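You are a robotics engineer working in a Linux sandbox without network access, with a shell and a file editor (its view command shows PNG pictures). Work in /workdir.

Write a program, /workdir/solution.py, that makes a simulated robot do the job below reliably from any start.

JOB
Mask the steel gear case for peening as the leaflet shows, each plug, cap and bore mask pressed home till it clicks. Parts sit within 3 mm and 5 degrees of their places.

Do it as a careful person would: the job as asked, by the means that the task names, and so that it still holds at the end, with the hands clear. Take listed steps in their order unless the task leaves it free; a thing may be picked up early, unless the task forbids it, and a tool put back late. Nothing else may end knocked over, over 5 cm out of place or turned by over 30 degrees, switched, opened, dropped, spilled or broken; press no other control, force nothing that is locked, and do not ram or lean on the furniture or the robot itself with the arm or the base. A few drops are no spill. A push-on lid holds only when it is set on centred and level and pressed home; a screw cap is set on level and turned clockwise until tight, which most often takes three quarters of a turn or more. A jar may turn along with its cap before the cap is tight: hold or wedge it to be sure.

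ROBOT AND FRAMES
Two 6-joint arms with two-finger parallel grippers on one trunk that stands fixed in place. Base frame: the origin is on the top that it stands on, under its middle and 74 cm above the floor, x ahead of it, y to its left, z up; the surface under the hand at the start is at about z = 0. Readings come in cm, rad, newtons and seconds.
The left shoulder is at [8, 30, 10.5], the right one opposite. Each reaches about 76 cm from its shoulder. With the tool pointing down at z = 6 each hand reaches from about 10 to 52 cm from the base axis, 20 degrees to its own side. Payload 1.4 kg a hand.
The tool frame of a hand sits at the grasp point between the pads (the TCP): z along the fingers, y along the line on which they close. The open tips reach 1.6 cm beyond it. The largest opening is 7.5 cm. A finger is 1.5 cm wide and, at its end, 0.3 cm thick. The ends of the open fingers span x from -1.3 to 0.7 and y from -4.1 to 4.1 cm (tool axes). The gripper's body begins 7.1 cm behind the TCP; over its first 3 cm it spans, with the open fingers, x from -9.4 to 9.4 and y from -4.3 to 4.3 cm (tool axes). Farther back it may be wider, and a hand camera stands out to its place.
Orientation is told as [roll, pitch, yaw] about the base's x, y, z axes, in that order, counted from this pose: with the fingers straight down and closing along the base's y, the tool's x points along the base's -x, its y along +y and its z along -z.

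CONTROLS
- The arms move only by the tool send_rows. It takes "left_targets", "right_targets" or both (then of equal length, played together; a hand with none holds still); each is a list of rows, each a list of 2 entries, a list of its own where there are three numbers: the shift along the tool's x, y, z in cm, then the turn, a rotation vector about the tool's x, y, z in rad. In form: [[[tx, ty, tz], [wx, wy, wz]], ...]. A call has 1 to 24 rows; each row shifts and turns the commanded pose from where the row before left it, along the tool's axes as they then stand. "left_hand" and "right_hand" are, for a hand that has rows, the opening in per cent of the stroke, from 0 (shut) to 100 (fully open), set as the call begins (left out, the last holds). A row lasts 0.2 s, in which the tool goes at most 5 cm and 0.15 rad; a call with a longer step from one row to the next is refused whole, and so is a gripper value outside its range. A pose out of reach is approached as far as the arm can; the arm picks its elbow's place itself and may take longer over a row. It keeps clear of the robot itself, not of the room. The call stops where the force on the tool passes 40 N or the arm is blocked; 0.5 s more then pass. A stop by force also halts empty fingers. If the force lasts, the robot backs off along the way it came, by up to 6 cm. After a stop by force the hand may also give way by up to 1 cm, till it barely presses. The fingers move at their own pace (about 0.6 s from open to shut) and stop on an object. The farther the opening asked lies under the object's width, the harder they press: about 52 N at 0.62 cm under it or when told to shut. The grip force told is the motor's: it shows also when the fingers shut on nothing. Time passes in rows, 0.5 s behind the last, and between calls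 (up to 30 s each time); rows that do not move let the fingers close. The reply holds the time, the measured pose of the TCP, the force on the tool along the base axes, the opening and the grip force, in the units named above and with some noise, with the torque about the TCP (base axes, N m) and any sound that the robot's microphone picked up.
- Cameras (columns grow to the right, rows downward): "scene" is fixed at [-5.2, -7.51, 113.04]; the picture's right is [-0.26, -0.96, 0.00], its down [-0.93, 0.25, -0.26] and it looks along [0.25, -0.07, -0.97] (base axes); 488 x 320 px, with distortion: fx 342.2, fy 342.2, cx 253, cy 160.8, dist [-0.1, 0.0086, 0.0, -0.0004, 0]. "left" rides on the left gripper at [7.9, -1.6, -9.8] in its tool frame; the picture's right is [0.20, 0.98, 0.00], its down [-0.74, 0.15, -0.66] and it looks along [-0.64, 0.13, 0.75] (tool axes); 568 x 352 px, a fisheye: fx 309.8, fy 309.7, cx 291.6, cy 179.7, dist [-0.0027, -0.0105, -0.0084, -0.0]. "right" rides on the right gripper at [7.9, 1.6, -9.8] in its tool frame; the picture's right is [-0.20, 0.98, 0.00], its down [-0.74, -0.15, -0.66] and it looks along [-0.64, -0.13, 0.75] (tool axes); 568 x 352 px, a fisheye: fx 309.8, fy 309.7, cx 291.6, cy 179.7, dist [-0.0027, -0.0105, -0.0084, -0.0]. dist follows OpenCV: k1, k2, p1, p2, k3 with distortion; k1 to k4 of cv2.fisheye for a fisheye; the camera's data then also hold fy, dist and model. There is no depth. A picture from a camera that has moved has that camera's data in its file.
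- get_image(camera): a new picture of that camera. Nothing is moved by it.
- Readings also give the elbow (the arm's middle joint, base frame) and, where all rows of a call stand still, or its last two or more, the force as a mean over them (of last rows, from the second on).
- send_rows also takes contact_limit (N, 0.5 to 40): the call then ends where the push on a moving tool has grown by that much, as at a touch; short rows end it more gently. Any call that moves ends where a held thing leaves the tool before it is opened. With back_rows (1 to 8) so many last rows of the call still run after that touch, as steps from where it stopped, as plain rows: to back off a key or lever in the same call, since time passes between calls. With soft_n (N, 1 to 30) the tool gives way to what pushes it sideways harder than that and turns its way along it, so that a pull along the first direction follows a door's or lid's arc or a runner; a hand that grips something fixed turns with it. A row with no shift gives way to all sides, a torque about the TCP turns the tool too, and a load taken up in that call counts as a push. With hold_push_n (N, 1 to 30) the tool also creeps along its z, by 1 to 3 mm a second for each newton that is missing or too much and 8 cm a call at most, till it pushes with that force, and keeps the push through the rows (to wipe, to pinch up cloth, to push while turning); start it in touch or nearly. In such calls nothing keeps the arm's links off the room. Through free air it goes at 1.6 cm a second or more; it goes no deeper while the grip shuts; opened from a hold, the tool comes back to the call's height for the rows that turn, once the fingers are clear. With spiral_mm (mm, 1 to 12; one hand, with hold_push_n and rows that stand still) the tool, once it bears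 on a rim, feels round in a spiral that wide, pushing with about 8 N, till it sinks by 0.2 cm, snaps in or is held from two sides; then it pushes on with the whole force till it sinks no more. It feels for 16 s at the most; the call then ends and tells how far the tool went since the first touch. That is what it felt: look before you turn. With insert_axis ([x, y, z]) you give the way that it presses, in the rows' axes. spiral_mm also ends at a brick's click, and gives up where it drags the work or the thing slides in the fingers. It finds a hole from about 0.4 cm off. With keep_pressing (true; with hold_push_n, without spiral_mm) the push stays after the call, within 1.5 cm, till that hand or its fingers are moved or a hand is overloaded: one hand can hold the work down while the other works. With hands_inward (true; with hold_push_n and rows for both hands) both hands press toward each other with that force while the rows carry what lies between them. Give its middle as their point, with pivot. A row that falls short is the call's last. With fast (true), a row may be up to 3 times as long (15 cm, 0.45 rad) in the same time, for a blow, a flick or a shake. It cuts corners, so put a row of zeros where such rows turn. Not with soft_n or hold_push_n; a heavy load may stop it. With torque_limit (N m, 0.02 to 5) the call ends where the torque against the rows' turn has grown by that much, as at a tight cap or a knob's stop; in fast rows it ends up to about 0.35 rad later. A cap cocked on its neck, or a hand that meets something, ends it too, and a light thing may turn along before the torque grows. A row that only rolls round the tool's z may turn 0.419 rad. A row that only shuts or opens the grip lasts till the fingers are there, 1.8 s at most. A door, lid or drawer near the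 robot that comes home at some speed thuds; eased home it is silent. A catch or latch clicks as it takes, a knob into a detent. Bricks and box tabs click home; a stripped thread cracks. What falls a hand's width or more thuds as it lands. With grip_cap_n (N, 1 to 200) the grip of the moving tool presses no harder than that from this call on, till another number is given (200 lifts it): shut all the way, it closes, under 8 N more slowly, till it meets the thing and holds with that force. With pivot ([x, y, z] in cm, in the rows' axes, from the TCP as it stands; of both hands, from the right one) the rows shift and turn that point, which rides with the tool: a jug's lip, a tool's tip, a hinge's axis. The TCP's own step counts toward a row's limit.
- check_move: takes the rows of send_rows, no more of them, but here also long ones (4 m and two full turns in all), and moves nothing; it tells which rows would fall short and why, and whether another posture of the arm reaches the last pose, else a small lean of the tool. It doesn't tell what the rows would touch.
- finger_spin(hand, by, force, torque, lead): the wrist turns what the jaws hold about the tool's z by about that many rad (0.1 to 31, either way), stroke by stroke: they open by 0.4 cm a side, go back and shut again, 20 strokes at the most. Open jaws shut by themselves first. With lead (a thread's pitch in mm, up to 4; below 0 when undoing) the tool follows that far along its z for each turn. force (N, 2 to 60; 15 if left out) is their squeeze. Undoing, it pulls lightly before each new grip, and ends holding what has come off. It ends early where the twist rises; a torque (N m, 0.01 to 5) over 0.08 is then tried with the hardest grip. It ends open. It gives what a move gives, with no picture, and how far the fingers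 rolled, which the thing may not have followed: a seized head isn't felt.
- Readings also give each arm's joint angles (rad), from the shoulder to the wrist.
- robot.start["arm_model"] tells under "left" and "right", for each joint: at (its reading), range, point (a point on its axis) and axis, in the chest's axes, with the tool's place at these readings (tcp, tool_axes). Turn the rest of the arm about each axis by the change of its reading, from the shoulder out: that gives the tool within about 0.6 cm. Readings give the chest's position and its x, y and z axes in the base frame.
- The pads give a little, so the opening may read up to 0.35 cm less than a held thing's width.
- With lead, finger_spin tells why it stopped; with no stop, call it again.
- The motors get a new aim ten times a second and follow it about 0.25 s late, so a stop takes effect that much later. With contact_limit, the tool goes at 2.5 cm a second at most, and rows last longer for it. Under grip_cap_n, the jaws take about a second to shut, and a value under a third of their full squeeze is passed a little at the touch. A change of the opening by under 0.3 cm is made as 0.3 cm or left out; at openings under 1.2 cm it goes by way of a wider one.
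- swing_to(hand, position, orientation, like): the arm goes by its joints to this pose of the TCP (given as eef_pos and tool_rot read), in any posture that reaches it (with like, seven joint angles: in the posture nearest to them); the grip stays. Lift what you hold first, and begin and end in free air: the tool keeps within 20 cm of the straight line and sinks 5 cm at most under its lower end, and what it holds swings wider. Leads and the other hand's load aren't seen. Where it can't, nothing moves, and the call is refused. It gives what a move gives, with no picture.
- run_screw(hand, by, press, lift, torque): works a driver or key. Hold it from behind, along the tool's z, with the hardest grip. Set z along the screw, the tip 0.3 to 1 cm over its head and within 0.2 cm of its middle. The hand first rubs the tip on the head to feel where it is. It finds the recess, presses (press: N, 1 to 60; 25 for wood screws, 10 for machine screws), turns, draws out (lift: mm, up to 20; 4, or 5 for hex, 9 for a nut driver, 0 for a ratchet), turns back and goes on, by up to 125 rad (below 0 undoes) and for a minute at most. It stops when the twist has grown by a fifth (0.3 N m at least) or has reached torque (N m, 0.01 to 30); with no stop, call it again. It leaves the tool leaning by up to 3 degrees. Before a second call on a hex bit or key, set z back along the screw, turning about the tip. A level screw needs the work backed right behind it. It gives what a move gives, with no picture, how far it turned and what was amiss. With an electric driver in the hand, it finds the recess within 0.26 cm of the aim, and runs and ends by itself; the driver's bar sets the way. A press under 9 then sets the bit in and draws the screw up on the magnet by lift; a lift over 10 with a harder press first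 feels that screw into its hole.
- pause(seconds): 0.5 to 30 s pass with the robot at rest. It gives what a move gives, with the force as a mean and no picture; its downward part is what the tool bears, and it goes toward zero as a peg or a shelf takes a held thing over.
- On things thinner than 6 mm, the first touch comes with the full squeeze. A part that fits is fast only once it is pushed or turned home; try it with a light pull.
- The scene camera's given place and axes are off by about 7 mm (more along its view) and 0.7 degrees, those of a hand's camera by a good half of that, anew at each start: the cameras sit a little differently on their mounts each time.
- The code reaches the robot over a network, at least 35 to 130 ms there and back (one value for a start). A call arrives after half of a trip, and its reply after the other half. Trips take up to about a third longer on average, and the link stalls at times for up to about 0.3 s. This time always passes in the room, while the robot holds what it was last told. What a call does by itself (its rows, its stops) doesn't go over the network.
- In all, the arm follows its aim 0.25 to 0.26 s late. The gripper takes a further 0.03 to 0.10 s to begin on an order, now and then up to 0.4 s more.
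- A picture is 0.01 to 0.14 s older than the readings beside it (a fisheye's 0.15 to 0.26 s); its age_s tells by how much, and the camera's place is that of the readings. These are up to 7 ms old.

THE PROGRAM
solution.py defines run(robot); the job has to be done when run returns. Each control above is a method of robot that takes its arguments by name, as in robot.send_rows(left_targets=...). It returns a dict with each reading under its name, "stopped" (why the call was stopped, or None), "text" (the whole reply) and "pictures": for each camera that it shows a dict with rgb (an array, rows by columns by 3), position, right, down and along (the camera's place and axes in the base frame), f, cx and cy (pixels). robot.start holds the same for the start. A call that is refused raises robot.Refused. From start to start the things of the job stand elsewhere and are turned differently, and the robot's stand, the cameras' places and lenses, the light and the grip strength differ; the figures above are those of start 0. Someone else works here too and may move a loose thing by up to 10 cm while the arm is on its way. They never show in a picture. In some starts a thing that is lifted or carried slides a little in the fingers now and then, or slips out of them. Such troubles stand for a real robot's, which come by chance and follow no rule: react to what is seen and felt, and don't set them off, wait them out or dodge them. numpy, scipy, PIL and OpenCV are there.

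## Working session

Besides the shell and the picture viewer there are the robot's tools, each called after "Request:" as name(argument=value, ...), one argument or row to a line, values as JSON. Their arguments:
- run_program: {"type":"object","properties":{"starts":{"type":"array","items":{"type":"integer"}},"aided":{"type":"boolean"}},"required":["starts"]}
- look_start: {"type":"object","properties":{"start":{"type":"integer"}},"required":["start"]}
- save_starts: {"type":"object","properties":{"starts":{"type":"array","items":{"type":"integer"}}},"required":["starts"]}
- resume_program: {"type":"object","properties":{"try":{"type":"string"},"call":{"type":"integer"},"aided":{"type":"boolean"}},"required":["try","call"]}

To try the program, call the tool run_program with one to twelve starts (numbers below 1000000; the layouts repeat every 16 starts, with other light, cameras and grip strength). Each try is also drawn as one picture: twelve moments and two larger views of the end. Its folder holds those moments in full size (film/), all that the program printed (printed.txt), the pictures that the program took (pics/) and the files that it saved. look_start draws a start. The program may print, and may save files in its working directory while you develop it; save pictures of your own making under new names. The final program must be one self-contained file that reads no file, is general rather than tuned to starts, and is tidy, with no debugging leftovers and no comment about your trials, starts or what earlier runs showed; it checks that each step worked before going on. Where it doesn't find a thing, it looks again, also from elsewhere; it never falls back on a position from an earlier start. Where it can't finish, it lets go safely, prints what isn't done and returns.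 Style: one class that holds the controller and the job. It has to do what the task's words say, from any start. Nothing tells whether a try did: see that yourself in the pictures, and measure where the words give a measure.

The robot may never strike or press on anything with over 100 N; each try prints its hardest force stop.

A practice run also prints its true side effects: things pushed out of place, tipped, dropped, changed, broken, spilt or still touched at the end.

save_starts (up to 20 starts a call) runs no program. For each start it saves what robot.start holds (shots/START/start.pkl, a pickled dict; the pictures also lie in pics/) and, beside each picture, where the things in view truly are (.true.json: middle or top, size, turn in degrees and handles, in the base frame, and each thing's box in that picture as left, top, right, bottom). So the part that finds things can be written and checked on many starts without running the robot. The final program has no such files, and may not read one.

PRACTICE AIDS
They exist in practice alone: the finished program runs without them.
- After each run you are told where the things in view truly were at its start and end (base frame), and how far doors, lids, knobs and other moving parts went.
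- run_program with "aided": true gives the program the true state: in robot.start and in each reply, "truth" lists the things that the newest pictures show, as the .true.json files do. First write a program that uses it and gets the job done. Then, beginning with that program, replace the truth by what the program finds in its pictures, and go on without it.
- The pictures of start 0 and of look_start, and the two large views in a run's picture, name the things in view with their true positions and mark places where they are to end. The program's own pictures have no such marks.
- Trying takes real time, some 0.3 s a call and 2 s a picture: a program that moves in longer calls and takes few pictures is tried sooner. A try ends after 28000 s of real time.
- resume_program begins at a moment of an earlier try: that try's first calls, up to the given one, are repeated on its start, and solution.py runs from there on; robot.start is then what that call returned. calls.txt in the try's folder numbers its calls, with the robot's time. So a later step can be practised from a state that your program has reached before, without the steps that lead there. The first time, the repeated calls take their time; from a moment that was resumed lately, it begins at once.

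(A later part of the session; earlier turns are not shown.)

```bash
cd /workdir && sed -n 381,740p src/e_job.py
```

```text
        if fit and fit.share > 0.6 and fit.hits > getattr(self.finger_fits.get(hand), "hits", 0):
            spread = np.linalg.inv(fit.firmness + 0.2 * stiffness) + np.diag([0.03] * 3 + [0.003] * 3) ** 2
            fit.weights = np.linalg.cholesky(np.linalg.inv(spread)).T
            self.finger_fits[hand] = fit
            self.reckon()

    def see_case(self, view, case=None):
        """Fits the case in a hand camera's picture; None if it is not about where it is thought to be."""
        covered = view.blocked.astype(np.uint8)
        for index in self.filled:
            silhouette(view, seat_place(self.case, index), PARTS[SEATS[index][0]].shape, covered)
        held = self.held[view.camera]
        if held is not None:
            silhouette(view, view.tool @ held.grip, PARTS[held.kind].shape, covered)
        covered = grown(covered, 3)
        edges, strength = case_edges(self.filled), case_strength(view, covered)
        seen = np.linalg.inv(view.pose) @ (self.case if case is None else case)
        stiffness = np.diag(np.array([2.0] * 3 + [0.1] * 3) ** -2)
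        for search in (False, True):
            start = search_case(view, seen, self.filled, covered) if search else seen
            fit = fit_edges(view, start, lambda _: edges, strength, (7, 5, 4, 3, 2, 2), stiffness)
            if fit and fit.hits > 80 and fit.share > 0.55:
                return fit
        return None

    def learn(self, view, fit):
        """Adds a sight of the case to those from which the arms' errors are reckoned."""
        spread = adjoint(fit.seen) @ np.linalg.inv(fit.firmness) @ adjoint(fit.seen).T
        spread += np.diag([0.05] * 3 + [0.0025] * 3) ** 2
        self.case_fits.append(SimpleNamespace(
            hand=view.camera, joints=view.readings[view.camera][0], camera=np.linalg.inv(fit.seen),
            weights=np.linalg.cholesky(np.linalg.inv(spread)).T))
        self.reckon()
        self.place_camera(view)

    def reckon(self):
        """Finds the joint errors, camera mounts and place of the case that best explain all sights so far."""
        start = np.eye(4) if self.case is None else self.case

        def case_at(values):
            return start @ pose([values[32], values[33], 0], turn(UP * values[34]))

        def misses(values):
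            found = [values[32:] / [2.0, 2.0, 0.1]]
            for hand, errors in zip(SIDE, values[:32].reshape(2, 16)):
                found.append(errors / ERROR_SPREAD)
                mount, fingers = self.mount(hand, errors), self.finger_fits.get(hand)
                if fingers:
                    found.append(fingers.weights @ step_between(fingers.seen, np.linalg.inv(mount)))
                fits = [fit for fit in self.case_fits if fit.hand == hand]
                if fits:
                    joints, cameras, weights = (np.array([getattr(fit, name) for fit in fits])
                                                for name in ("joints", "camera", "weights"))
                    steps = step_between(case_at(values) @ cameras, self.tool_at(hand, joints, errors) @ mount)
                    found.append((weights @ steps[..., None]).ravel())
            return np.concatenate(found)

        values = least_squares(misses, np.r_[self.errors["left"], self.errors["right"], 0, 0, 0], loss="soft_l1",
                               f_scale=2.0, x_scale=np.r_[ERROR_SPREAD, ERROR_SPREAD, 1, 1, 0.03], max_nfev=25).x
        self.errors = dict(zip(SIDE, values[:32].reshape(2, 16)))
        if self.case is not None:
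            self.case = case_at(values)

    def case_views(self, hand):
        """Poses that show much of the case, each as unlike the ones before it as can be."""
        tools = self.lookouts(hand)
        shown, distance = self.shows(hand, tools, carry(self.case, case_edges()[0][::12]))
        slant = (tools @ self.mount(hand))[:, 2, 3] / distance.mean(1)
        worth = shown.mean(1) * ramp(slant, 0.4, 0.7) * ramp(distance.mean(1), 55, 25)
        joints, novelty = joints_for(SIDE[hand], tools) * [1.5, 2, 2, 1.5, 1.5, 0.6], np.full(len(tools), 2.5)
        while True:
            best = (worth * novelty).argmax()
            novelty = np.minimum(novelty, np.linalg.norm(joints - joints[best], axis=1))
            yield tools[best]

    def find_case(self):
        """Finds the case in the scene picture; returns the picture, and how the case has moved since the last one."""
        for hand in SIDE:
            self.park(hand)
        view, before = self.look("scene"), self.case_from_above
        case = self.case_from_above = find_case_from_above(view, self.filled)[0]
        if before is None:
            self.case = case
            return view, None
        if case[:3, 0] @ before[:3, 0] < 0:
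            case = self.case_from_above = case @ HALF_TURN
        moved = np.linalg.norm(step_between(before, case) / ([1.0] * 3 + [0.1] * 3)) > 1
        return view, case @ np.linalg.inv(before) if moved else None

    def move_case(self, case):
        """Takes the case to stand here now, and keeps what the earlier sights of it taught about the arms."""
        case = pose(case[:3, 3] * [1, 1, 0], axes_from(UP, case[:3, 0]))
        for fit in self.case_fits:
            fit.camera = np.linalg.inv(case) @ self.case @ fit.camera
        self.case = case

    def calibrate(self):
        """Looks at the case from several poses of each arm; returns the pictures."""
        for hand in SIDE:
            self.set_gap(hand, STROKE)
        self.case_fits, self.case_from_above = [], None
        views = [self.find_case()[0]]
        for hand in sorted(SIDE, key=lambda hand: -SIDE[hand] * self.case[1, 3]):
            good = 0
            for _, tool in zip(range(12), self.case_views(hand)):
                self.travel(hand, tool)
                views.append(self.look(hand))
                self.see_fingers(views[-1])
                view = self.place_camera(views[-1])
                cases = [self.case] + [self.case @ HALF_TURN] * (not self.case_fits)
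                fits = [(fit.hits, k, fit) for k, fit in enumerate(self.see_case(view, case) for case in cases) if fit]
                if fits:
                    self.case = cases[max(fits)[1]]
                    self.learn(view, max(fits)[2])
                    good += 1
                if good == 5:
                    break
            if good < 3 or hand not in self.finger_fits:
                raise RuntimeError(f"the {hand} camera could not make out the case and the fingers")
        return views

    # ------------------------------------------------------------ finding the parts

    def forget(self, part):
        self.parts = [other for other in self.parts if other is not part]

    def loose_blobs(self, view, kind):
        """The patches of a kind's colour that are not on a seated part and lie on the bench."""
        found = []
        seats = [middle(seat_place(self.case, index), kind) for index in self.filled if SEATS[index][0] == kind]
        for blob in blobs(view, kind):
            sight = rays(view, blob.centre)
            seated = any(np.linalg.norm(np.cross(seat - view.pose[:3, 3], sight)) < 1.0 for seat in seats)
            near = min(reach(hand, blob.spot) for hand in SIDE) < 64
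            steel = kind == "white" and self.on_case(on_level(view, blob.centre, np.array([PLATE[2], 4])), 0.5).any()
            if not seated and not steel and near and blob.spot[0] > 0 and sight[2] < -0.45:
                found.append(blob)
        return found

    def note_bench(self, view):
        if view.camera not in SIDE:
            return
        near = np.linalg.norm(GRID[..., :2] - view.pose[:2, 3], axis=-1) < 1.4 * view.pose[2, 3]
        clear = cv2.erode(((view.wood | view.coloured) & ~view.blocked).astype(np.float32), np.ones((3, 3)))
        for height in (0, 1.4):
            spots = project(view, GRID[near] + UP * height)
            self.bare[near] |= inside(view, spots) & (sample(clear, spots) > 0.5)

    def note_parts(self, view):
        for kind in ORDER:
            for blob in self.loose_blobs(view, kind):
                around = (grown(blob.mask, 9) > grown(blob.mask, 4)) & ~view.blocked
                bench = (view.wood | (view.light < 0.38))[around].mean() if around.any() else 0
                worth = bench * np.exp(-np.log(blob.size) ** 2) * (1 if view.camera in SIDE else 0.4)
                if worth < 0.15 or self.tall[cells(blob.spot)] > 2.5:
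                    continue
                known = [part for part in self.parts if part.kind == kind
                         and np.linalg.norm(part.spot - blob.spot) < 1.4 + PARTS[kind].radius]
                if not known:
                    self.parts.append(loose_part(kind, blob.spot, worth))
                elif worth > known[0].worth:
                    known[0].spot, known[0].worth = blob.spot, worth

    def sweep(self, views=()):
        """Looks the bench over with both hands' cameras, till all within reach has been seen."""
        points = GRID[::8, ::8].reshape(-1, 3)
        far = np.minimum(reach("left", points), reach("right", points))
        wanted = (far > 8) & (far < 60) & (points[:, 0] > 4) & (points[:, 0] < 58) & (abs(points[:, 1] + 15) < 65)
        points, views = points[wanted], [self.place_camera(view) for view in views]

        def covers(hand, tools):
            shown, distance = self.shows(hand, tools, points)
            return shown & (distance < 48) & ((tools @ self.mount(hand))[:, 2, 3, None] > 0.62 * distance)

        unseen = np.ones(len(points))
        for view in views:
            self.note_bench(view)
            if view.camera in SIDE:
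                unseen *= 1 - 0.8 * covers(view.camera, view.tool[None])[0]
        self.map_bench()
        for hand in SIDE:
            self.set_gap(hand, STROKE)
            tools = self.lookouts(hand)
            cover = covers(hand, tools)
            for _ in range(5):
                gain = cover @ (unseen * (points[:, 1] * SIDE[hand] > -6))
                if gain.max() < 20:
                    break
                self.travel(hand, tools[gain.argmax()])
                views.append(self.look(hand))
                self.note_bench(views[-1])
                unseen *= 1 - 0.9 * cover[gain.argmax()]
        self.map_bench()
        for view in views:
            self.note_parts(view)

    def floors_near(self, spot):
        """The heights of the surfaces on which a part that shows here may rest."""
        around = spot + np.vstack([ring(12) * radius for radius in (0.5, 1.5, 2.5)])
        if self.on_case(around, 0).any():
            return (0.0, PLATE[2], BOSS_TOP + 0.1)
        return (0.0, 1.6) if self.low[cells(around)].any() else (0.0,)

    def make_out(self, view, part):
        """Finds the pose of a loose part in a close picture; False if nothing like it shows near its place."""
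        kind, fits = part.kind, []
        if part.place is not None:
            fit = track_part(view, kind, part.place, (0.4, 0.15, 0.15), 12)
            if fit and fit.share > 0.8:
                fits.append((fit.share, fit))
        near = sorted(self.loose_blobs(view, kind), key=lambda blob: np.linalg.norm(blob.spot - part.spot))
        if not fits and near and np.linalg.norm(near[0].spot - part.spot) < 12:
            for guess in resting_guesses(view, kind, near[0], self.floors_near(near[0].spot))[:4]:
                fit = track_part(view, kind, guess.place, (0.4, 0.15, 0.12), 6)
                if fit and fit.share > 0.5 and guess.match > 0.4:
                    fits.append((fit.share + guess.match - 0.08 * guess.odd, fit))
        if not fits:
            return False
        place = max(fits, key=lambda fit: fit[0])[1].place
        if PARTS[kind].is_cap:
            part.heading = part.heading + place[:3, 2] * cap_evidence(view, kind, place)
            if part.heading @ place[:3, 2] + place[2, 2] < 0:
                place = flipped(place, kind)
        rise = min(np.array(self.floors_near(middle(place, kind))) - underside(place, kind), key=abs)
        if abs(rise) < 0.55:
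            place = slid(view, place, middle(place, kind), rise)
        part.place = getattr(track_part(view, kind, place, (0.4, 0.1, 0.1), 0), "place", place)
        part.spot, part.worth = middle(part.place, kind), 1.0
        self.parts = [other for other in self.parts if other is part or other.kind != kind
                      or np.linalg.norm(other.spot - part.spot) > 1.4 + PARTS[kind].radius]
        return True

    def examine(self, part):
        """Takes a close look at a part, with the hand that will likely pick it up."""
        far = {hand: reach(hand, part.spot) for hand in SIDE}
        fitters = self.fitters(part.kind)
        pickers = fitters if PARTS[part.kind].lying is None else [OTHER[hand] for hand in fitters]
        hands = sorted(SIDE, key=lambda hand: far[hand] - 100 * (hand in pickers and far[hand] < EASY_REACH))
        looks = 0
        for hand, distance in product(hands, (19, 24, 30)):
            tool = self.aim_at(hand, part.spot, distance, 0.5 * (looks + part.fails))
            if tool is None:
                continue
            self.travel(hand, tool)
            view = self.look(hand)
            self.note_bench(view)
            if self.make_out(view, part):
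                return self.map_bench()
            looks += 1
            if looks > (part.worth > 0.45):
                break
        self.forget(part)
        raise RuntimeError(f"no {NAMES[part.kind]} where one seemed to be")

    def next_part(self, kind):
        """The part to take next; if none is known, the bench is searched again."""
        def known():
            return [part for part in self.parts if part.kind == kind]

        if not known():
            for hand in SIDE:
                self.park(hand)
            self.note_parts(self.look("scene"))
        if not known():
            self.sweep()
        if not known():
            raise RuntimeError(f"no {NAMES[kind]} in sight")
        return max(known(), key=lambda part: part.worth + (part.place is not None) - 0.7 * part.fails)

    # ------------------------------------------------------------ handling a part

    def open_seats(self, kind):
        return [index for index, seat in enumerate(SEATS) if seat[0] == kind and index not in self.filled]

    def seat_poses(self, hand, kind, grip):
        """For each open seat and heading: the seat, the tool's pose with the part home, and the joints' room."""
        seats = np.repeat(self.open_seats(kind), len(HEADINGS))
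        tools = np.vstack([seat_place(self.case, index) @ pose(axes=HEADINGS) @ np.linalg.inv(grip)
                           for index in self.open_seats(kind)])
        above = shifted(tools, UP * (way_in(kind) + STANDOFF))
        return seats, tools, np.minimum(self.room(hand, tools), self.room(hand, above))

    def fitters(self, kind):
        """The hands that reach an open seat of this kind; those that do so with ease, if there are any."""
        room = {hand: self.seat_poses(hand, kind, head_hold(kind, PARTS[kind].take))[2].max() for hand in SIDE}
        return [hand for hand in SIDE if room[hand] >= min(0.15, max(room.values()))]

    def useful(self, hand, use, fitters):
        return (use == "fit" and hand in fitters) or (use == "pass" and OTHER[hand] in fitters)

    def plan_pick(self, part):
        """The best grip for a part that is free, in reach and allowed; one that leads to its seat, if there is one."""
        fitters, ways = self.fitters(part.kind), [way for way in grips(part.kind, part.place) if len(way.tools)]
        for careful in (True, False):
            heights, plans, scores = self.heights(part, careful), [], []
            heights -= np.clip(heights[cells(part.spot)] - underside(part.place, part.kind), 0, 0.6)
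            for hand, way in product(SIDE, ways):
                above, useful = backed(way.tools, STANDOFF), self.useful(hand, way.use, fitters)
                room = np.minimum(self.room(hand, way.tools), self.room(hand, above))
                points = hand_points(way.gap)
                space = np.min([self.clearance(heights, backed(way.tools, by), points) for by in (0, 1.5)], 0)
                change = np.linalg.norm(step_between(self.tool(hand), above) / ([3.0] * 3 + [0.5] * 3), axis=1)
                easy = part.fails < 2 if way.use == "fit" else not part.fails and reach(hand, part.spot) < EASY_REACH
                score = (2 * np.minimum(room, 0.2) - way.cost - 0.1 * np.minimum(change, 1.5)
                         + 0.1 * np.minimum(self.from_body(hand, way.tools), 8) + useful * (1.0 if easy else -0.4)
                         + 0.2 * min(part.fails, 3) * self.random.random(len(room)))
                scores.append(np.where((room > 0.04) & (space >= 0), score, -np.inf))
                plans += [SimpleNamespace(hand=hand, tool=tool, gap=way.gap, use=way.use if useful else "move")
                          for tool in way.tools]
            for index in ranked(np.concatenate(scores), 150):
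                plan = plans[index]
                if all(self.allowed(plan.hand, backed(plan.tool, by)) for by in (-0.3, STANDOFF)):
                    return plan
        raise RuntimeError(f"no way to take a {NAMES[part.kind]}")

    def pick(self, part):
        """Lifts a part, after a last look from just above it."""
        plan = self.plan_pick(part)
        for _ in range(4):
            hand, above = plan.hand, backed(plan.tool, STANDOFF)
            self.set_gap(hand, plan.gap)
            self.travel(hand, above)
            if not self.make_out(self.look(hand), part):
                raise RuntimeError(f"lost sight of a {NAMES[part.kind]}")
            plan = self.plan_pick(part)
            change = step_between(above, backed(plan.tool, STANDOFF))
            if plan.hand == hand and np.linalg.norm(change[:3]) < 1.6 and np.linalg.norm(change[3:]) < 0.35:
                break
        else:
            raise RuntimeError(f"a {NAMES[part.kind]} shows differently in each picture")
        place, part.place, part.heading = part.place, None, part.heading / 4
        goal = shifted(plan.tool, -UP * 0.2 * (plan.use == "move"))
        self.set_gap(hand, plan.gap)
        self.glide(hand, backed(goal, 1.6))
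        if not self.glide(hand, goal, contact_limit=15) and plan.use != "move":
            self.settle(hand, goal, UP * TIP, np.array([0.12, 0.2, 0.25]), 2)
        if np.linalg.norm((along(self.tool(hand), TIP) - along(plan.tool, TIP)) / [0.6, 0.6, 0.5]) > 1:
            raise RuntimeError(f"the fingers do not get down to a {NAMES[part.kind]}")
        self.shut(hand, part.kind, place, plan.use)
        self.forget(part)
        self.withdraw(hand, shifted(backed(self.tool(hand), 1.5), UP * 2.5))

    def fetch(self, kind):
        """Finds a part of this kind and picks it up."""
        part = self.next_part(kind)
        try:
            if part.place is None:
                self.examine(part)
            self.pick(part)
        except RuntimeError:
            part.fails, part.place = part.fails + 1, None
            raise

    def plan_rest(self, hand, gap):
        """A free spot for the held part, with it so turned that it can be taken as its seat needs; the tool's pose."""
        held, heights = self.held[hand], self.heights()
        kind, fitters = held.kind, self.fitters(held.kind)
        free = cv2.distanceTransform((heights == 0).astype(np.uint8), cv2.DIST_L2, 5) * CELL - PARTS[kind].radius
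        spots = GRID[::8, ::8][(free[::8, ::8] > 1.8) & (GRID[::8, ::8, 0] > 12)]
        spots = spots[(abs(spots[:, 1]) < 45) & (spots[:, 0] < 46)]
```

```bash
cd /workdir && sed -n 741,1064p src/e_job.py
```

```text
        turns = pose(spots[:, None], HEADINGS[::2]).reshape(-1, 4, 4)
        for rest in rests(held.grip, kind):
            tools = turns @ rest @ np.linalg.inv(held.grip)
            room = np.minimum(self.room(hand, tools), self.room(hand, shifted(tools, UP * STANDOFF)))
            fine = (room > 0.04) & (self.from_body(hand, tools) > 9)
            fine[fine] = self.clearance(heights, backed(tools[fine], 0.4), hand_points(gap)) > 0
            if not fine.any():
                continue
            places, onward = turns[fine], np.full(fine.sum(), -1.0)
            for picker, way in product(SIDE, grips(kind, rest)):
                if self.useful(picker, way.use, fitters) and len(way.tools):
                    far = reach(picker, places[:, :3, 3])
                    easy = np.minimum(EASY_REACH - 3 - far, far - 19) / 10
                    for tool in backed(way.tools[way.cost <= way.cost.min()][::6], STANDOFF):
                        onward = np.maximum(onward, np.minimum(self.room(picker, places @ tool), easy))
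            score = (np.minimum(room[fine], 0.15) + np.minimum(onward, 0.3)
                     + 0.04 * np.minimum(free[cells(places[:, :3, 3])], 6)
                     + 0.1 * max(held.tries - 1, 0) * self.random.random(len(places)))
            return tools[fine][score.argmax()]
        raise RuntimeError(f"no free spot for a {NAMES[kind]}")

    def put_down(self, hand):
        """Sets the held part on the bench."""
        held = self.held[hand]
        part = PARTS[held.kind]
        gap = max(self.gap(hand) + 1.3, 0 if part.lying is None else 2 * part.radius + 1.2)
        tool = self.plan_rest(hand, gap)
        self.travel(hand, shifted(tool, UP * STANDOFF))
        self.glide(hand, shifted(tool, UP * 0.8))
        self.glide(hand, shifted(tool, -UP * 0.15), contact_limit=8)
        self.release(hand, gap)
        place = tool @ held.grip
        self.parts.append(loose_part(held.kind, middle(place, held.kind), 1.0, place))
        self.withdraw(hand, backed(self.tool(hand), STANDOFF))

    def see_held(self, view, hand):
        """Finds in the hand's own picture how the part lies in its fingers: as it was taken, unless it has slid."""
        held, squash = self.held[hand], min(self.squash(hand), 1)
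        best = track_part(view, held.kind, view.tool @ held.taken, (0.25, 0.03, 0.02), 12, squash)
        needed = best.share + 0.12 if best else 0
        for tilt in (0, -0.3, 0.3) if needed < 0.97 else ():
            tilted = pose(UP * TIP, turn([0, tilt, 0])) @ pose(-UP * TIP) @ held.taken
            fit = track_part(view, held.kind, view.tool @ tilted, (0.5, 0.15, 0.2), 22, squash)
            if fit and fit.share > needed:
                best, needed = fit, fit.share + 0.03
        if not best or best.share < 0.5:
            raise RuntimeError(f"the {NAMES[held.kind]} does not lie in the fingers as it should")
        held.grip = np.linalg.inv(view.tool) @ best.place
        if needed < best.share + 0.1:
            held.taken = held.grip

    def plan_pass(self, giver):
        """The giver's pose for a pass, and which of the two crossed poses the taker has."""
        held, taker = self.held[giver], OTHER[giver]
        if giver not in self.meetings:
            spots = np.array(list(product((17, 21, 25, 30, 35), (-12, -6, 0, 6, 12), (7, 10, 13))), float)
            leans = turn(list(product(np.arange(-1.2, 1.21, 0.3), np.arange(-1.2, 1.21, 0.3), [0])))
            self.meetings[giver] = pose(spots[:, None], (HEADINGS[::2, None] @ DOWN @ leans).reshape(-1, 3, 3))
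            self.meetings[giver] = self.meetings[giver][self.room(giver, self.meetings[giver]) > 0.25]
        tools = self.meetings[giver]
        takers = taker_poses(tools @ held.grip, tools, held.kind, PARTS[held.kind].take)
        room = np.minimum(np.minimum(self.room(taker, takers), self.room(taker, backed(takers, 9))),
                          self.room(giver, tools))
        wrists = carry(takers, [[-4.4, 0, -26]])[..., 0, :2], carry(tools, [[-4.4, 0, -20]])[..., 0, :2]
        post = np.minimum(*(np.linalg.norm(wrist, axis=-1) for wrist in wrists))
        score = (np.minimum(room, 0.45) - 0.015 * tools[:, 2, 3] - 0.15 * self.on_case(tools[:, :3, 3], 4)
                 - np.maximum(17 - post, 0))
        heights = self.heights()
        for crossing, index in zip(*np.unravel_index(np.argsort(-score, axis=None)[:3000], score.shape)):
            poses = np.array([tools[index], takers[crossing, index], backed(takers[crossing, index], 9)])
            if room[crossing, index] > 0.1 and self.clearance(heights, poses, hand_points(3)).min() > 2.5:
                return tools[index], crossing
        raise RuntimeError("no place for the hands to meet")

    def pass_on(self, giver):
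        """Passes a part that is held by its foot to the other hand, which takes it by the head."""
        taker, held = OTHER[giver], self.held[giver]
        kind, part = held.kind, PARTS[held.kind]
        self.travel(giver, self.plan_pass(giver)[0])
        view = self.look(giver)
        self.see_held(view, giver)
        tool, crossing = self.plan_pass(giver)
        if np.linalg.norm(step_between(self.tool(giver), tool) / ([2.0] * 3 + [0.2] * 3)) > 1:
            crossing = int(np.argmax(self.room(taker, taker_poses(view.tool @ held.grip, view.tool, kind, part.take))))
        gap = 2 * part.head + 1.0
        for take in np.arange(part.take * (1 if held.tries == 1 else 0.8), 0.5, -0.1):
            fingers = carry(taker_poses(held.grip, np.eye(4), kind, take)[crossing], np.vstack(finger_points(gap)))
            if not (fingers[:, 0] < EDGE + 0.22)[fingers[:, 2] < TIP + 0.2].any():
                break
        else:
            raise RuntimeError(f"too little of the {NAMES[kind]} stands out of the fingers")
        place = self.tool(giver) @ held.grip
        goal = taker_poses(place, self.tool(giver), kind, take)[crossing]
        self.set_gap(taker, gap)
        self.travel(taker, backed(goal, 9), alone=False)
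        self.glide(taker, backed(goal, 2.2), pace=2.5)
        view = self.look(taker)
        squash = min(self.squash(giver), 1)
        fit = track_part(view, kind, self.tool(giver) @ held.grip, (0.5, 0.25, 0.02), 22, squash)
        if not fit or fit.share < 0.5:
            raise RuntimeError(f"the {taker} camera does not make out the {NAMES[kind]} in the other hand")
        if part.is_cap and cap_evidence(view, kind, fit.place, squash) < -1:
            held.grip, held.use = flipped(held.grip, kind), "move"
            raise RuntimeError(f"the {NAMES[kind]} is held the wrong way round")
        goal = taker_poses(fit.place, self.tool(giver), kind, take)[crossing]
        self.settle(taker, goal, UP * TIP, np.array([0.12, 0.15, 0.15]))
        self.shut(taker, kind, fit.place, "fit")
        if self.squash(taker) > 1.15:
            self.release(taker)
            raise RuntimeError(f"the {taker} hand does not hold the {NAMES[kind]} by its head")
        self.release(giver)
        self.withdraw(giver, self.tool(giver) @ pose([-3.5, 0, -2.5]))
        self.park(giver)

    # ------------------------------------------------------------ fitting a part

    def go_over_seat(self, hand):
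        """Chooses a seat for the held part and takes it there, high enough to clear all that is on the case."""
        held = self.held[hand]
        seats, tools, room = self.seat_poses(hand, held.kind, held.grip)
        shown = self.shows(hand, shifted(tools, UP * 2), carry(self.case, case_edges()[0][::12]))[0].mean(1)
        others = self.seat_poses(OTHER[hand], held.kind, held.grip)[2].reshape(-1, len(HEADINGS)).max(1)
        score = (2 * np.minimum(room, 0.25) + np.minimum(shown, 0.5) - 0.3 * (others > 0.15).repeat(len(HEADINGS))
                 + 0.3 * (held.tries - 1) * self.random.random(len(tools))
                 - 5 * (room < 0.03) - 5 * (self.clearance(self.heights(), tools, hand_points(3)[-50:]) < 0.5))
        best = score.argmax()
        self.travel(hand, shifted(tools[best], UP * (6.5 - carry(tools[best], [held.grip[:3, 3]])[0, 2])))
        return seats[best]

    def see_mouth(self, hand, seat, learn=False):
        """Finds the case and the held part in one picture; returns the part's pose as it first meets its seat."""
        view = self.look(hand)
        fit = self.see_case(view)
        if not fit:
            self.back_off()
            moved = self.find_case()[1]
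            if moved is not None:
                self.move_case(moved @ self.case)
            raise RuntimeError("the case is not where it was")
        if np.linalg.norm((view.pose @ fit.seen - self.case)[:2, 3]) > 1.2:
            self.move_case(view.pose @ fit.seen)
        if learn:
            self.learn(view, fit)
        self.see_held(view, hand)
        mouth = shifted(seat_place(view.pose @ fit.seen, seat), UP * way_in(SEATS[seat][0]))
        return pose(mouth[:3, 3], axes_from(mouth[:3, 2], (view.tool @ self.held[hand].grip)[:3, 0]))

    def foot(self, hand):
        """Where the held part's foot is, and how it moves with each joint."""
        tools = self.tool_at(hand, self.joints(hand) + 1e-3 * np.vstack([np.zeros(6), np.eye(6)]))
        feet = (tools @ self.held[hand].grip)[:, :3, 3]
        return feet[0], (feet[1:] - feet[0]).T / 1e-3

    def off_aim(self, hand, point):
        """The turns of the wrist after which the shoulder alone lowers the foot onto a point, and their way in cm."""
        foot, rates = self.foot(hand)
        turns = np.r_[0, 0, 0, np.linalg.solve(rates[:, [1, 3, 4]], point - foot)[1:], 0]
        return turns, np.linalg.norm(rates @ turns)

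    def trim(self, hand, point):
        """Aims the foot by the wrist alone, as the other joints stick and have play."""
        wrist = PITCH + SWAY
        for _ in range(4):
            turns, way = self.off_aim(hand, point)
            if way < 0.04:
                return
            rise = np.minimum(np.arange(1, len(WOBBLE) + 1) / 3, 1)
            self.jog(hand, wrist * (np.outer(rise, turns - self.slack[hand]) + np.outer(WOBBLE, JOINT_FRICTION)))
            self.slack[hand] = self.slack[hand] * (1 - wrist)

    def lower(self, hand, by):
        """Lowers or lifts the foot by the shoulder alone, which keeps it on one arc."""
        lead = SHOULDER * (np.sign(by) * JOINT_FRICTION - self.slack[hand])
        change = lead - SHOULDER * by / self.foot(hand)[1][2, 1]
        if not self.jog(hand, np.linspace(0, change, 4 + int(5 * abs(by)))[1:]):
            self.slack[hand] = self.slack[hand] + lead

    def line_up(self, hand, seat, mouth, aside):
        """Brings the held part upright and just over its seat, till a picture shows it there; returns the mouth."""
        for attempt in range(5):
            held, tool = self.held[hand], self.tool(hand)
            across = unit(tool[:3, 1] * [1, 1, 0])
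            goal = shifted(mouth, aside[0] * np.cross(UP, across) + aside[1] * across)
            left, way = step_between(goal, tool @ held.grip), self.off_aim(hand, goal[:3, 3])[1]
            if abs(left[2] - HOVER) > 0.5 or np.linalg.norm(left[3:]) > 0.07 or way > 0.5:
                joints = self.joints_to(hand, goal @ np.linalg.inv(held.grip))
                above = self.tool_at(hand, joints + SHOULDER * HOVER / self.foot(hand)[1][2, 1])
                if np.linalg.norm(left[:2]) > 1:
                    self.glide(hand, shifted(above, UP * max(left[2] - HOVER, 0)))
                self.glide(hand, above, pace=0.5)
            elif attempt and way < 0.055:
                break
            self.trim(hand, goal[:3, 3])
            mouth = self.see_mouth(hand, seat)
        return mouth

    def depth(self, hand, mouth):
        return mouth[2, 3] - self.foot(hand)[0][2]

    def dip(self, hand, mouth):
        """Lowers the part with a light push, and rocks it if it stays on the rim; True if it seems to be in."""
        self.lower(hand, DIP - self.depth(hand, mouth))
        if self.depth(hand, mouth) < 0.2 + 0.45 * way_in(self.held[hand].kind):
            self.jog(hand, ROCKING)
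        return self.depth(hand, mouth) > 0.5

    def press(self, hand):
        """Grips hard and pushes along the part's axis, harder and harder, till it clicks; False if it does not."""
        clicks, axis = self.clicks, -self.held[hand].grip[:3, 2]
        self.squeeze(hand, FULL_GRIP)
        if self.squash(hand) < 0.75:
            return False  # A cap that gives so much is not on its pin.
        pushes = [dict(hold_push_n=force, insert_axis=axis.tolist(), **{hand + "_targets": [STILL] * rows})
                  for force, rows in ((20, 5), (30, 5), (30, 10))]
        pushes += [{hand + "_targets": [[(0.25 * axis).tolist(), STILL[1]]] * 2}] * 4
        for push in pushes:
            if self.clicks > clicks or self.call("send_rows", **push)["stopped"]:
                break
        return self.clicks > clicks

    def feel_grip(self, hand, seat):
        """With the foot on the rim of its seat, the rim's height tells how far from the camera the part is held."""
        held, view = self.held[hand], self.look(hand)
        fit = self.see_case(view)
        if fit:
            self.see_held(view, hand)
            rim = seat_place(view.pose @ fit.seen, seat)[2, 3] + way_in(held.kind) - 0.05
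            place = view.tool @ held.grip
            place = slid(view, place, place[:3, 3], np.clip(rim - place[2, 3], -0.5, 0.5))
            held.grip = held.taken = np.linalg.inv(view.tool) @ place

    def seated(self, hand, seat):
        """Whether a part shows on this seat, from where the hand is or else from another side."""
        kind, place = SEATS[seat][0], seat_place(self.case, seat)
        for again in (False, True):
            tool = self.aim_at(hand, middle(place, kind), 19, 0) if again else None
            if tool is not None:
                self.travel(hand, tool)
            fit = track_part(self.look(hand), kind, place, (0.4, 0.15, 0.03), 10)
            if fit and fit.share > 0.45:
                return True
        return False

    def fit(self, hand):
        """Takes the held part to an open seat and presses it home."""
        kind, seat = self.held[hand].kind, self.go_over_seat(hand)
        mouth, clicks = self.see_mouth(hand, seat, learn=True), self.clicks
        for aside in SEARCH:
            mouth = self.line_up(hand, seat, mouth, aside)
            entered = self.dip(hand, mouth)
            if self.clicks > clicks or (entered and self.press(hand)):
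                break
            if not entered or self.squash(hand) < 0.75:
                self.feel_grip(hand, seat)
            self.ease(hand)
            self.lower(hand, -HOVER - self.depth(hand, mouth))
            self.squeeze(hand, LIGHT_GRIP)
        else:
            raise RuntimeError(f"the {NAMES[kind]} does not go into its seat")
        self.filled.add(seat)
        self.ease(hand)
        self.release(hand)
        self.withdraw(hand, shifted(self.tool(hand), UP * STANDOFF))
        if not self.seated(hand, seat):
            self.unseat(seat)
            raise RuntimeError(f"the {NAMES[kind]} did not stay in its seat")

    # ------------------------------------------------------------ the job

    def missing(self):
        return [kind for kind in ORDER for _ in self.open_seats(kind)]

    def advance(self):
        """Takes the next step: fits, passes on or puts down the part that a hand holds, or else picks one up."""
        for hand, held in self.held.items():
            if held:
                held.tries += 1
                steps = {"fit": self.fit, "pass": self.pass_on, "move": self.put_down}
                return steps[held.use if held.tries <= 2 else "move"](hand)
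        return self.fetch(self.missing()[0])

    def back_off(self):
        """Takes a hand that is close to the other one or to the work a little way off, an empty one first."""
        for hand in sorted(SIDE, key=lambda hand: self.held[hand] is not None):
            tool = self.tool(hand)
            if self.apart(hand, tool) < 5:
                self.withdraw(hand, backed(tool, STANDOFF))
            elif self.clearance(self.heights(), tool, self.load_points(hand)) < 2:
                self.withdraw(hand, shifted(backed(tool, 1), UP * 2.5))

    def attempt(self, step, *arguments, then_back_off=True):
        """Runs a step; if it does not work, says why, backs off and returns False."""
        try:
            step(*arguments)
            return True
        except (RuntimeError, self.robot.Refused) as trouble:
            print(f"Trouble: {trouble}.")
        if then_back_off:
            self.attempt(self.back_off, then_back_off=False)
        return False

    def prepare(self):
        """Learns where the case and the parts are, and how far the arms are from their readings."""
        views = self.calibrate()
        if self.find_case()[1] is not None:
            raise RuntimeError("the case has moved")
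        self.sweep(views)

    def run(self):
        ready = any(self.attempt(self.prepare) for _ in range(3))
        steps, most = 0, 0
        while ready and self.missing() and steps < 30:
            self.attempt(self.advance)
            steps, most = (0, len(self.filled)) if len(self.filled) > most else (steps + 1, most)
        for hand, _ in product(SIDE, range(2)):
            if self.held[hand]:
                self.attempt(self.put_down, hand)
            self.attempt(self.park, hand)
        missing = ", ".join(NAMES[kind] for kind in self.missing())
        print(f"Not fitted: {missing}." if missing else "The case is masked.")


def run(robot):
    Masker(robot).run()
```

```bash
cd /workdir && cat dev_tail.py && cat mk.sh && cat mock.py | head -220
```

```text
# ======== development tail
import pickle as _pk, time as _tm, traceback as _tb
np.set_printoptions(precision=2, suppress=True, linewidth=170)
_LOG = []
_NOTES = open("notes.txt", "w")
def note(*a): print(*a, file=_NOTES, flush=True)
class Recorder:
    def __init__(s, robot): s.r = robot; s.start = robot.start; s.Refused = robot.Refused; _LOG.append(("start", {}, robot.start)); s.n = 0
    def __getattr__(s, name):
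        def f(**k):
            s.n += 1
            try: r = getattr(s.r, name)(**k)
            except s.Refused as e: _LOG.append((name, k, str(e))); note("   refused", name, e); raise
            _LOG.append((name, k, r))
            if name == "check_move": return r
            extra = [l for l in r["text"].split("\n") if l and not l.startswith(("left_", "right_", "left joints", "right joints", "chest", "clock", "stops so far"))] if name != "get_image" else []
            if r.get("stopped") or extra: note("   reply", s.n, name, r.get("stopped"), extra)
            return r
        return f
_track = track_part
_VIEWS = []
def track_part(view, kind, place, spread, span, squash=1.0):
    f = _track(view, kind, place, spread, span, squash)
    if span or spread[1] == 0.1:
        note("   track", view.n, kind, spread[1], None if not f else f"share {f.share:.2f} hits {f.hits} sq {squash:.2f} moved {(middle(f.place,kind)-middle(place,kind))} turn {np.degrees(np.arccos(min(1,f.place[:3,2]@place[:3,2]))):.0f} mid {middle(f.place,kind)} tilt {np.degrees(np.arccos(f.place[2,2])):.0f}")
        _VIEWS.append((view.n, kind, view.pose, place, f and f.place, f and f.share, view.hands, spread, span, squash))
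    return f
_evidence = cap_evidence
def cap_evidence(view, kind, place, squash=1.0):
    e = _evidence(view, kind, place, squash); note("   evidence %.1f" % e, "axis", place[:3, 2]); return e
class Dev(Masker):
    def look(s, camera):
        v = super().look(camera); v.n = s.robot.n; return v
    def see_case(s, view, case=None):
        f = super().see_case(view, case)
        note("   case", view.n, view.camera, None if not f else f"share {f.share:.2f} hits {f.hits} off {step_between(s.case, view.pose @ f.seen) * [1,1,1,57,57,57]}")
        return f
    def plan_pick(s, part):
        p = super().plan_pick(part); note("   plan", p.hand, p.use, round(p.gap, 2), "z", p.tool[:3, 2]); return p
    def settle(s, hand, goal, point, within, tries=3):
        n = s.robot.n; super().settle(hand, goal, point, within, tries)
        note("   settle", s.robot.n - n, (carry(s.tool(hand), [point]) - carry(goal, [point]))[0] @ goal[:3, :3])
    def shut(s, hand, kind, place, use):
        try: super().shut(hand, kind, place, use)
        finally: note("   shut", hand, s.gap(hand), s.now[hand + "_gripper_force"], s.held[hand] and s.held[hand].grip[:3, 3])
    def see_held(s, view, hand):
        super().see_held(view, hand); g = s.held[hand].grip; note("   held foot", g[:3, 3], "axis", g[:3, 2])
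    def see_mouth(s, hand, seat, learn=False):
        m = super().see_mouth(hand, seat, learn); T = s.tool(hand); y = unit(T[:3, 1] * [1, 1, 0]); A = np.array([np.cross(UP, y), y, UP]); s.A = A
        note("   mouth", s.robot.n, "foot-mouth", A @ (s.foot(hand)[0] - m[:3, 3]), "way %.3f" % s.off_aim(hand, m[:3, 3])[1], "tilt", np.degrees(A @ ((T @ s.held[hand].grip)[:3, 2] - m[:3, 2]))[:2]); s.mouth = m; return m
    def trim(s, hand, point):
        n = s.robot.n; w = s.off_aim(hand, point)[1]; super().trim(hand, point); note("   trim", s.robot.n - n, "%.3f -> %.3f" % (w, s.off_aim(hand, point)[1]))
    def lower(s, hand, by):
        super().lower(hand, by); note("   lower %.2f" % by, "foot-mouth", s.A @ (s.foot(hand)[0] - s.mouth[:3, 3]), "F", s.now[hand + "_ft_force"])
    def dip(s, hand, mouth):
        r = super().dip(hand, mouth); note("   dipped", r, s.A @ (s.foot(hand)[0] - mouth[:3, 3]), "F", s.now[hand + "_ft_force"], s.gap(hand)); return r
    def feel_grip(s, hand, seat):
        g = s.held[hand].grip; super().feel_grip(hand, seat); note("   felt", s.held[hand].grip[:3, 3] - g[:3, 3])
    def seated(s, hand, seat):
        r = super().seated(hand, seat); note("   seated", r, seat, len(s.filled)); return r
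    def press(s, hand):
        n = s.robot.n; r = super().press(hand)
        note("   pressed", r, "calls", s.robot.n - n, s.held[hand] and s.A @ (s.foot(hand)[0] - s.mouth[:3, 3]), "F", s.now.get(hand + "_mean force"), s.now[hand + "_ft_force"], s.gap(hand)); return r
    def sweep(s, views=()):
        super().sweep(views)
        for h in SIDE: note("errors", h, np.degrees(s.errors[h][:10]), s.errors[h][10:13], np.degrees(s.errors[h][13:]))
        note("case", s.case[:3, 3], [(p.kind, p.spot[:2].round(0).tolist(), round(float(p.worth), 2)) for p in sorted(s.parts, key=lambda p: p.kind)])
        cv2.imwrite("map.png", np.clip(s.heights()[::-1, ::-1] * 20, 0, 255).astype(np.uint8))
def _wrap(name):
    base = getattr(Dev, name)
    def f(s, *a, **k):
        if name != "advance": note(f"[{s.robot.n} t={s.now['clock']:.0f} real={_tm.time()-_T0:.0f}]", name, *[(x.kind, x.spot) if hasattr(x, "spot") else x for x in a if isinstance(x, (str, int, np.integer)) or hasattr(x, "spot")])
        try: return base(s, *a, **k)
        except RuntimeError as e:
            if name in ("advance", "prepare"): note("!!", e)
            raise
    setattr(Dev, name, f)
for _n in ("prepare", "sweep", "advance", "fetch", "examine", "pick", "put_down", "pass_on", "fit", "back_off"): _wrap(_n)
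_T0 = _tm.time()
#EXTRA
def run(robot):
    m = Dev(Recorder(robot))
    try: m.run()
    except KeyboardInterrupt: pass
    except Exception: note(_tb.format_exc()); print(_tb.format_exc()[-1200:])
    finally:
        note("end", m.now["clock"], _tm.time() - _T0)
        _pk.dump((_LOG, _VIEWS, {k: v for k, v in m.__dict__.items() if k not in ("robot", "meetings", "now")}), open("log.pkl", "wb"))
#!/bin/bash
# mk.sh slip n... : mock runs, two at a time
export OMP_NUM_THREADS=1; slip=$1; shift
printf "%s\n" "$@" | xargs -P2 -I{} sh -c "python3 mock.py {} $slip 2>&1 | cut -c1-110 | sed 's/MISS.*/MISS/' | sort | uniq -c | sort -rn | head -7 > tmp/mk{}.txt"
for n in "$@"; do cat tmp/mk$n.txt; echo; done
"""Offline stand-in for the robot: ideal kinematics + joint offsets, crude renderer. For logic checks only."""
import sys,os,pickle,json,glob,time,copy
from core import *
KIND=dict(red='red',yellow='yellow',blue='blue',white='white',large='green',small='orange')
COL=dict(red=(190,45,30),yellow=(200,155,25),blue=(35,75,160),white=(225,220,210),green=(50,130,65),orange=(225,100,25))
CASEY=[-25.6,-15.6,-25.6,-26,-15,-25,-26,-27,-25,-27.6,3.6,14,-21,-16.4,-26.8,-22]
class Refused(Exception): pass
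class Mock:
    Refused=Refused
    def __init__(s,n,slip=0):
        s.rng=rng=np.random.default_rng(n);k=n%16;s.slip=slip
        s.st=st=pickle.load(open(f'/workdir/shots/{k}/start.pkl','rb'))
        s.case=pose([27.5 if k==6 else 32.5,CASEY[k],0]);s.t=0;s.calls=0;s.pics=0
        s.racks=[pose([31.5,CASEY[k]+d,0],turn(UP*rng.normal(0,.1))) for d in(25.5,-25.5)]
        s.leaf=pose([rng.uniform(49,53),CASEY[k]+rng.uniform(-8,8),0],turn(UP*rng.uniform(-.15,.15)))
        T={}
        for f in glob.glob(f'/workdir/shots/{k}/pics/*.true.json'):
            d=json.load(open(f));d=d['things'] if isinstance(d,dict) else d
            for t in d:
                if t['name'].split()[0] in KIND: T[tuple(t['centre'])]=KIND[t['name'].split()[0]]
        if n>=32: T={}
        s.parts=[]
        for kind in ORDER:
            P=[np.array(c) for c,kk in T.items() if kk==kind]
            while len(P)<sum(x[0]==kind for x in SEATS):
                c=np.array([rng.uniform(8,50),rng.uniform(-72,42),0]);r=min(np.hypot(c[0]-6,c[1]-30*i) for i in(1,-1));R=PARTS[kind].radius
                if 10<r<57 and np.hypot(*c[:2])>12 and s.floor(c,R+1.2)==0 and all(np.linalg.norm(c[:2]-np.array(o)[:2])>4+R for o in list(T)+P+[p['P'][:3,3] for p in s.parts]) : P.append(c)
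            for c in P:
                while carry(np.linalg.inv(s.leaf),[c])[0,0]>-2.5 and abs(carry(np.linalg.inv(s.leaf),[c])[0,1])<23: s.leaf=shifted(s.leaf,[1,0,0])
                tilt=PARTS[kind].lying or 0
                if kind=='white' and rng.random()<.5: tilt=0
                s.parts.append(dict(kind=kind,P=s.rest(kind,c,turn(UP*rng.uniform(0,7))@turn([0,tilt,0])),hands={},seat=None))
        s.q={};s.g={h:7.5 for h in SIDE};s.err={h:np.r_[rng.normal(0,.022,6),np.zeros(4)] for h in SIDE};s.mt={};s.me={}
        for h in SIDE:
            T=pose(st[h+'_eef_pos'],Rotation.from_euler('xyz',st[h+'_tool_rot']).as_matrix()@DOWN);s.q[h]=joints_for(SIDE[h],T)
            s.mt[h]=np.linalg.inv(T)@make_view(st['pictures'][h]).told;s.me[h]=nudge(np.r_[rng.normal(0,.3,3),rng.normal(0,.005,3)])
        s.start=s.reply();s.start['pictures']={c:s.picture(c) for c in('left','right','scene')}
    def floor(s,c,m=0):
        if (np.abs(carry(np.linalg.inv(s.case),[c])[0,:2])<np.array(PLATE[:2])+m).all(): return 1.5
        if any((np.abs(carry(np.linalg.inv(r),[c])[0,:2])<6.5+m).all() for r in s.racks): return 1.6
        return 0
    def rest(s,kind,c,R):
        P=pose(axes=R);return shifted(P,(np.array(c)-middle(P,kind))*[1,1,0]+UP*(s.floor(c)-underside(P,kind)))
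    def tool(s,h): return arm_shape(SIDE[h],s.q[h]+s.err[h][:6])[0]
    def reply(s,stopped=None,text=''):
        r=dict(stopped=stopped,text=text,clock=s.t,heard='snap' if text else None)
        for h in SIDE:
            T=arm_shape(SIDE[h],s.q[h])[0];r[h+'_eef_pos']=T[:3,3].round(2).tolist();r[h+'_tool_rot']=Rotation.from_matrix(T[:3,:3]@DOWN).as_euler('xyz').round(3).tolist()
            r[h+'_finger_gap']=s.g[h];r[h+'_gripper_force']=0;r[h+'_ft_force']=r[h+'_mean force']=[0,0,0]
        return r
    def drop(s,p,far=0):
        k=p['kind'];z=p['P'][:3,2];t=0 if (z[2]>.9 and PARTS[k].is_cap) or PARTS[k].lying is None else PARTS[k].lying
        p['hands']={};p['P']=s.rest(k,middle(p['P'],k)+s.rng.normal(0,.1+far,3),turn(UP*(np.arctan2(z[1],z[0])+s.rng.normal(0,.05+far)))@turn([0,t,0]))
    def setq(s,h,q):
        s.q[h]=q;T=s.tool(h)
        for p in s.parts:
            if h in p['hands'] and p['seat'] is None: p['P']=T@p['hands'][h]
        pts=carry(T,np.vstack(finger_points(s.g[h])))
        L=carry(np.linalg.inv(s.leaf),carry(T,hand_points(s.g[h])))
        if pts[:,2].min()<-.25 or ((L[:,0]*1.37>L[:,2]+1)&(abs(L[:,1])<21)).any(): print('COLLISION',h,s.calls,T[:3,3].round(1),pts[:,2].min().round(2))
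    def swing_to(s,hand,position,orientation):
        q=joints_for(SIDE[hand],pose(position,Rotation.from_euler('xyz',orientation).as_matrix()@DOWN));s.calls+=1
        if (q<JOINT_LOW-.01).any() or (q>JOINT_HIGH+.01).any(): raise Refused('reach')
        for x in np.linspace(s.q[hand],q,8): s.setq(hand,x)
        s.t+=1.5
        for p in s.parts:
            if hand in p['hands'] and s.rng.random()<s.slip: s.drop(p,1.5);s.g[hand]=0
        return s.reply()
    def contact(s,h,qn):
        for p in s.parts:
            if h in p['hands'] and p['seat'] is None:
                qs=np.linspace(s.q[h],qn,40);F=(arm_shape(SIDE[h],qs+s.err[h][:6])[0]@p['hands'][h])[:,:3,3]
                i=min(range(18),key=lambda i:np.linalg.norm(seat_place(s.case,i)[:2,3]-F[-1,:2]));S=seat_place(s.case,i)[:3,3]
                if np.linalg.norm(S[:2]-F[-1,:2])<1.2 and F[-1,2]<F[0,2]-.01:
                    d=S[2]+way_in(SEATS[i][0])-F[:,2];k=np.abs(d).argmin();lim=.75*way_in(SEATS[i][0]) if np.linalg.norm(S[:2]-F[k,:2])<.25 or d[0]>.5 else 0.1
                    return qs[max(0,(d<=lim).sum()-1)]
        return qn
    def check_move(s,**k): return dict(text='every row is in reach')
    def pause(s,seconds): s.t+=seconds;s.calls+=1;return s.reply()
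    def send_rows(s,**k):
        h='left' if 'left_targets' in k else 'right';s.calls+=1;text=''
        assert 1<=len(k[h+'_targets'])<=24
        if h+'_hand' in k:
            assert 0<=k[h+'_hand']<=100
            g=k[h+'_hand']*.075;T=s.tool(h)
            for p in s.parts:
                if h in p['hands'] and g>s.g[h]:
                    del p['hands'][h]
                    if not p['hands'] and p['seat'] is None: s.drop(p)
                elif g<s.g[h]:
                    G=np.linalg.inv(T)@p['P'];pr=PARTS[p['kind']].profile
                    pts=carry(G,np.vstack([ring(24)*np.interp(z,pr[:,0]+1e-6*np.arange(len(pr)),pr[:,1])+UP*z for z in np.arange(0,pr[-1,0]+.01,.1)]))
                    m=(pts[:,2]<TIP)&(pts[:,2]>-3)&(pts[:,0]<EDGE)&(pts[:,0]>np.interp(pts[:,2],FINGER[:,0],FINGER[:,1]))&(abs(pts[:,1])<s.g[h]/2+.2)
                    if m.any() and np.ptp(pts[m,1])>g:
                        g=np.ptp(pts[m,1]);p['hands'][h]=G if p['seat'] is not None else centred(G,p['kind'])
            s.g[h]=g
        T=arm_shape(SIDE[h],s.q[h])[0]
        for a,b in k[h+'_targets']:
            if np.linalg.norm(a)>5 or np.linalg.norm(b)>.15: raise Refused(f'long row {a} {b}')
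            T=T@nudge(np.r_[a,b]);s.t+=.2
        q=joints_for(SIDE[h],T);d=q-s.q[h]
        s.aim=getattr(s,'aim',{});e=s.aim.get(h,np.zeros(6));tgt=q+e
        qn=np.clip(np.clip(s.q[h],tgt-JOINT_FRICTION,tgt+JOINT_FRICTION),JOINT_LOW,JOINT_HIGH);s.aim[h]=np.clip(tgt-qn,-.02,.02);s.setq(h,s.contact(h,qn));s.t+=.6
        if 'hold_push_n' in k:
            for p in s.parts:
                if h in p['hands']:
                    i=min(range(18),key=lambda i:np.linalg.norm((seat_place(s.case,i)-p['P'])[:2,3]));S=seat_place(s.case,i);d=(S-p['P'])[:3,3]
                    if np.linalg.norm(d[:2])<.7 and SEATS[i][0]==p['kind'] and p['P'][2,2]>.99:
                        s.setq(h,joints_for(SIDE[h],shifted(s.tool(h),d))-s.err[h][:6]);p['seat']=i;text='sound: a click'
                    else: print('MISS',d,p['P'][:3,2])
            s.t+=3
        return s.reply(None,text)
    def get_image(s,camera): s.calls+=1;s.pics+=1;return dict(pictures={camera:s.picture(camera)},text='',stopped=None)
    def picture(s,c):
        pic=dict(s.st['pictures'][c]);v=make_view(pic)
        if c in SIDE:
            told=arm_shape(SIDE[c],s.q[c])[0]@s.mt[c];v.pose=s.tool(c)@s.mt[c]@s.me[c]
            pic.update(position=told[:3,3],right=told[:3,0],down=told[:3,1],along=told[:3,2])
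        else: v.pose=v.told
        H,W=v.rgb.shape[:2];im=np.zeros((2*H,2*W,3),np.uint8);im[:]=(190,150,107)
        def poly(P,col,hull=True):
            if not hull: P=np.vstack([np.linspace(a,b,12) for a,b in zip(P,np.roll(P,-1,0))])
            if ((P-v.pose[:3,3])@v.pose[:3,2]).max()<1: return
            u=np.round((project(v,P)*2+.5)*8).astype(np.int32);cv2.fillPoly(im,[cv2.convexHull(u) if hull else u],tuple(int(x) for x in col),shift=3)
        def cyl(c,r,z0,z1,col,top):
            poly(np.vstack([ring(40)*r+c*[1,1,0]+UP*z for z in(z0,z1)]),col);poly(ring(40)*r+c*[1,1,0]+UP*z1,top)
        def slab(T,a,b,z,col,top):
            q=np.array([[a,b,0],[a,-b,0],[-a,-b,0],[-a,b,0]])
            for i in range(4): poly(carry(T,np.array([q[i],q[i-1],q[i-1]+UP*z,q[i]+UP*z])),col,False)
            poly(carry(T,q+UP*z),top,False)
        poly(carry(s.leaf,[[0,21,0],[0,-21,0],[19.3,-21,26.5],[19.3,21,26.5]]),(215,208,195),False)
        for r in s.racks: slab(r,6.5,6.5,1.6,(40,40,40),(62,64,66))
        slab(s.case,8.4,13.6,1.5,(70,70,70),(120,120,120))
        L=[]
        for i,(k,x,y) in enumerate(SEATS):
            cc=carry(s.case,[[x,y,0]])[0];o,n,t=BOSSES[k]
            def f(cc=cc,o=o,n=n,t=t):
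                cyl(cc,o,1.5,3,(80,80,80),(190,190,190))
                if t>3: cyl(cc,n,3,t,(90,90,90),(200,200,200))
                else: poly(ring(40)*n+cc+UP*3,(50,50,50))
            L.append((np.linalg.norm(cc+UP*2-v.pose[:3,3])+100,f))
        for p in s.parts:
            def f(p=p):
                pt=PARTS[p['kind']];col=np.array(COL[p['kind']])
                for pc in pt.shape[(p['seat'] is not None and not pt.is_cap):]: poly(carry(p['P'],np.vstack([ring(40)*r+UP*z for z,r in pc])),col)
                if pt.is_cap and (v.pose[:3,3]-p['P'][:3,3])@p['P'][:3,2]<0: poly(carry(p['P'],ring(30)*.4),col*.3)
            L.append((np.linalg.norm(middle(p['P'],p['kind'])-v.pose[:3,3])-1.5*bool(p['hands']),f))
        if c in SIDE:
            for sg in(1,-1):
                P=carry(s.tool(c),(np.vstack([FINGER_OUTLINE,[[.7,2,-7],[-7,0.1,-7]]])+[0,s.g[c]/2,0])*[1,sg,1]);L.append((13.2,lambda P=P:poly(P,(48,44,42),False)))
        for _,f in sorted(L,key=lambda a:-a[0]): f()
        im=cv2.GaussianBlur(cv2.resize(im,(W,H),interpolation=cv2.INTER_AREA),(0,0),.6)
        pic['rgb']=np.clip(im+s.rng.normal(0,2,im.shape),0,255).astype(np.uint8);return pic
if __name__=='__main__':
    n=int(sys.argv[1]);os.makedirs(f'/workdir/tmp/m{n}',exist_ok=True);src=open('/workdir/solution.py').read();os.chdir(f'/workdir/tmp/m{n}')
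    m=Mock(n,float(sys.argv[2]) if len(sys.argv)>2 else 0);G={};exec(compile(src,'/workdir/solution.py','exec'),G);t=time.time();G['run'](m)
    print('LOOSE',[(p['kind'],middle(p['P'],p['kind']).round(0).tolist()) for p in m.parts if p['seat'] is None][:4],file=open('loose.txt','w'))
    print(n,'seated',sum(p['seat'] is not None for p in m.parts),'t',round(m.t),'calls',m.calls,'pics',m.pics,'real',round(time.time()-t))
```

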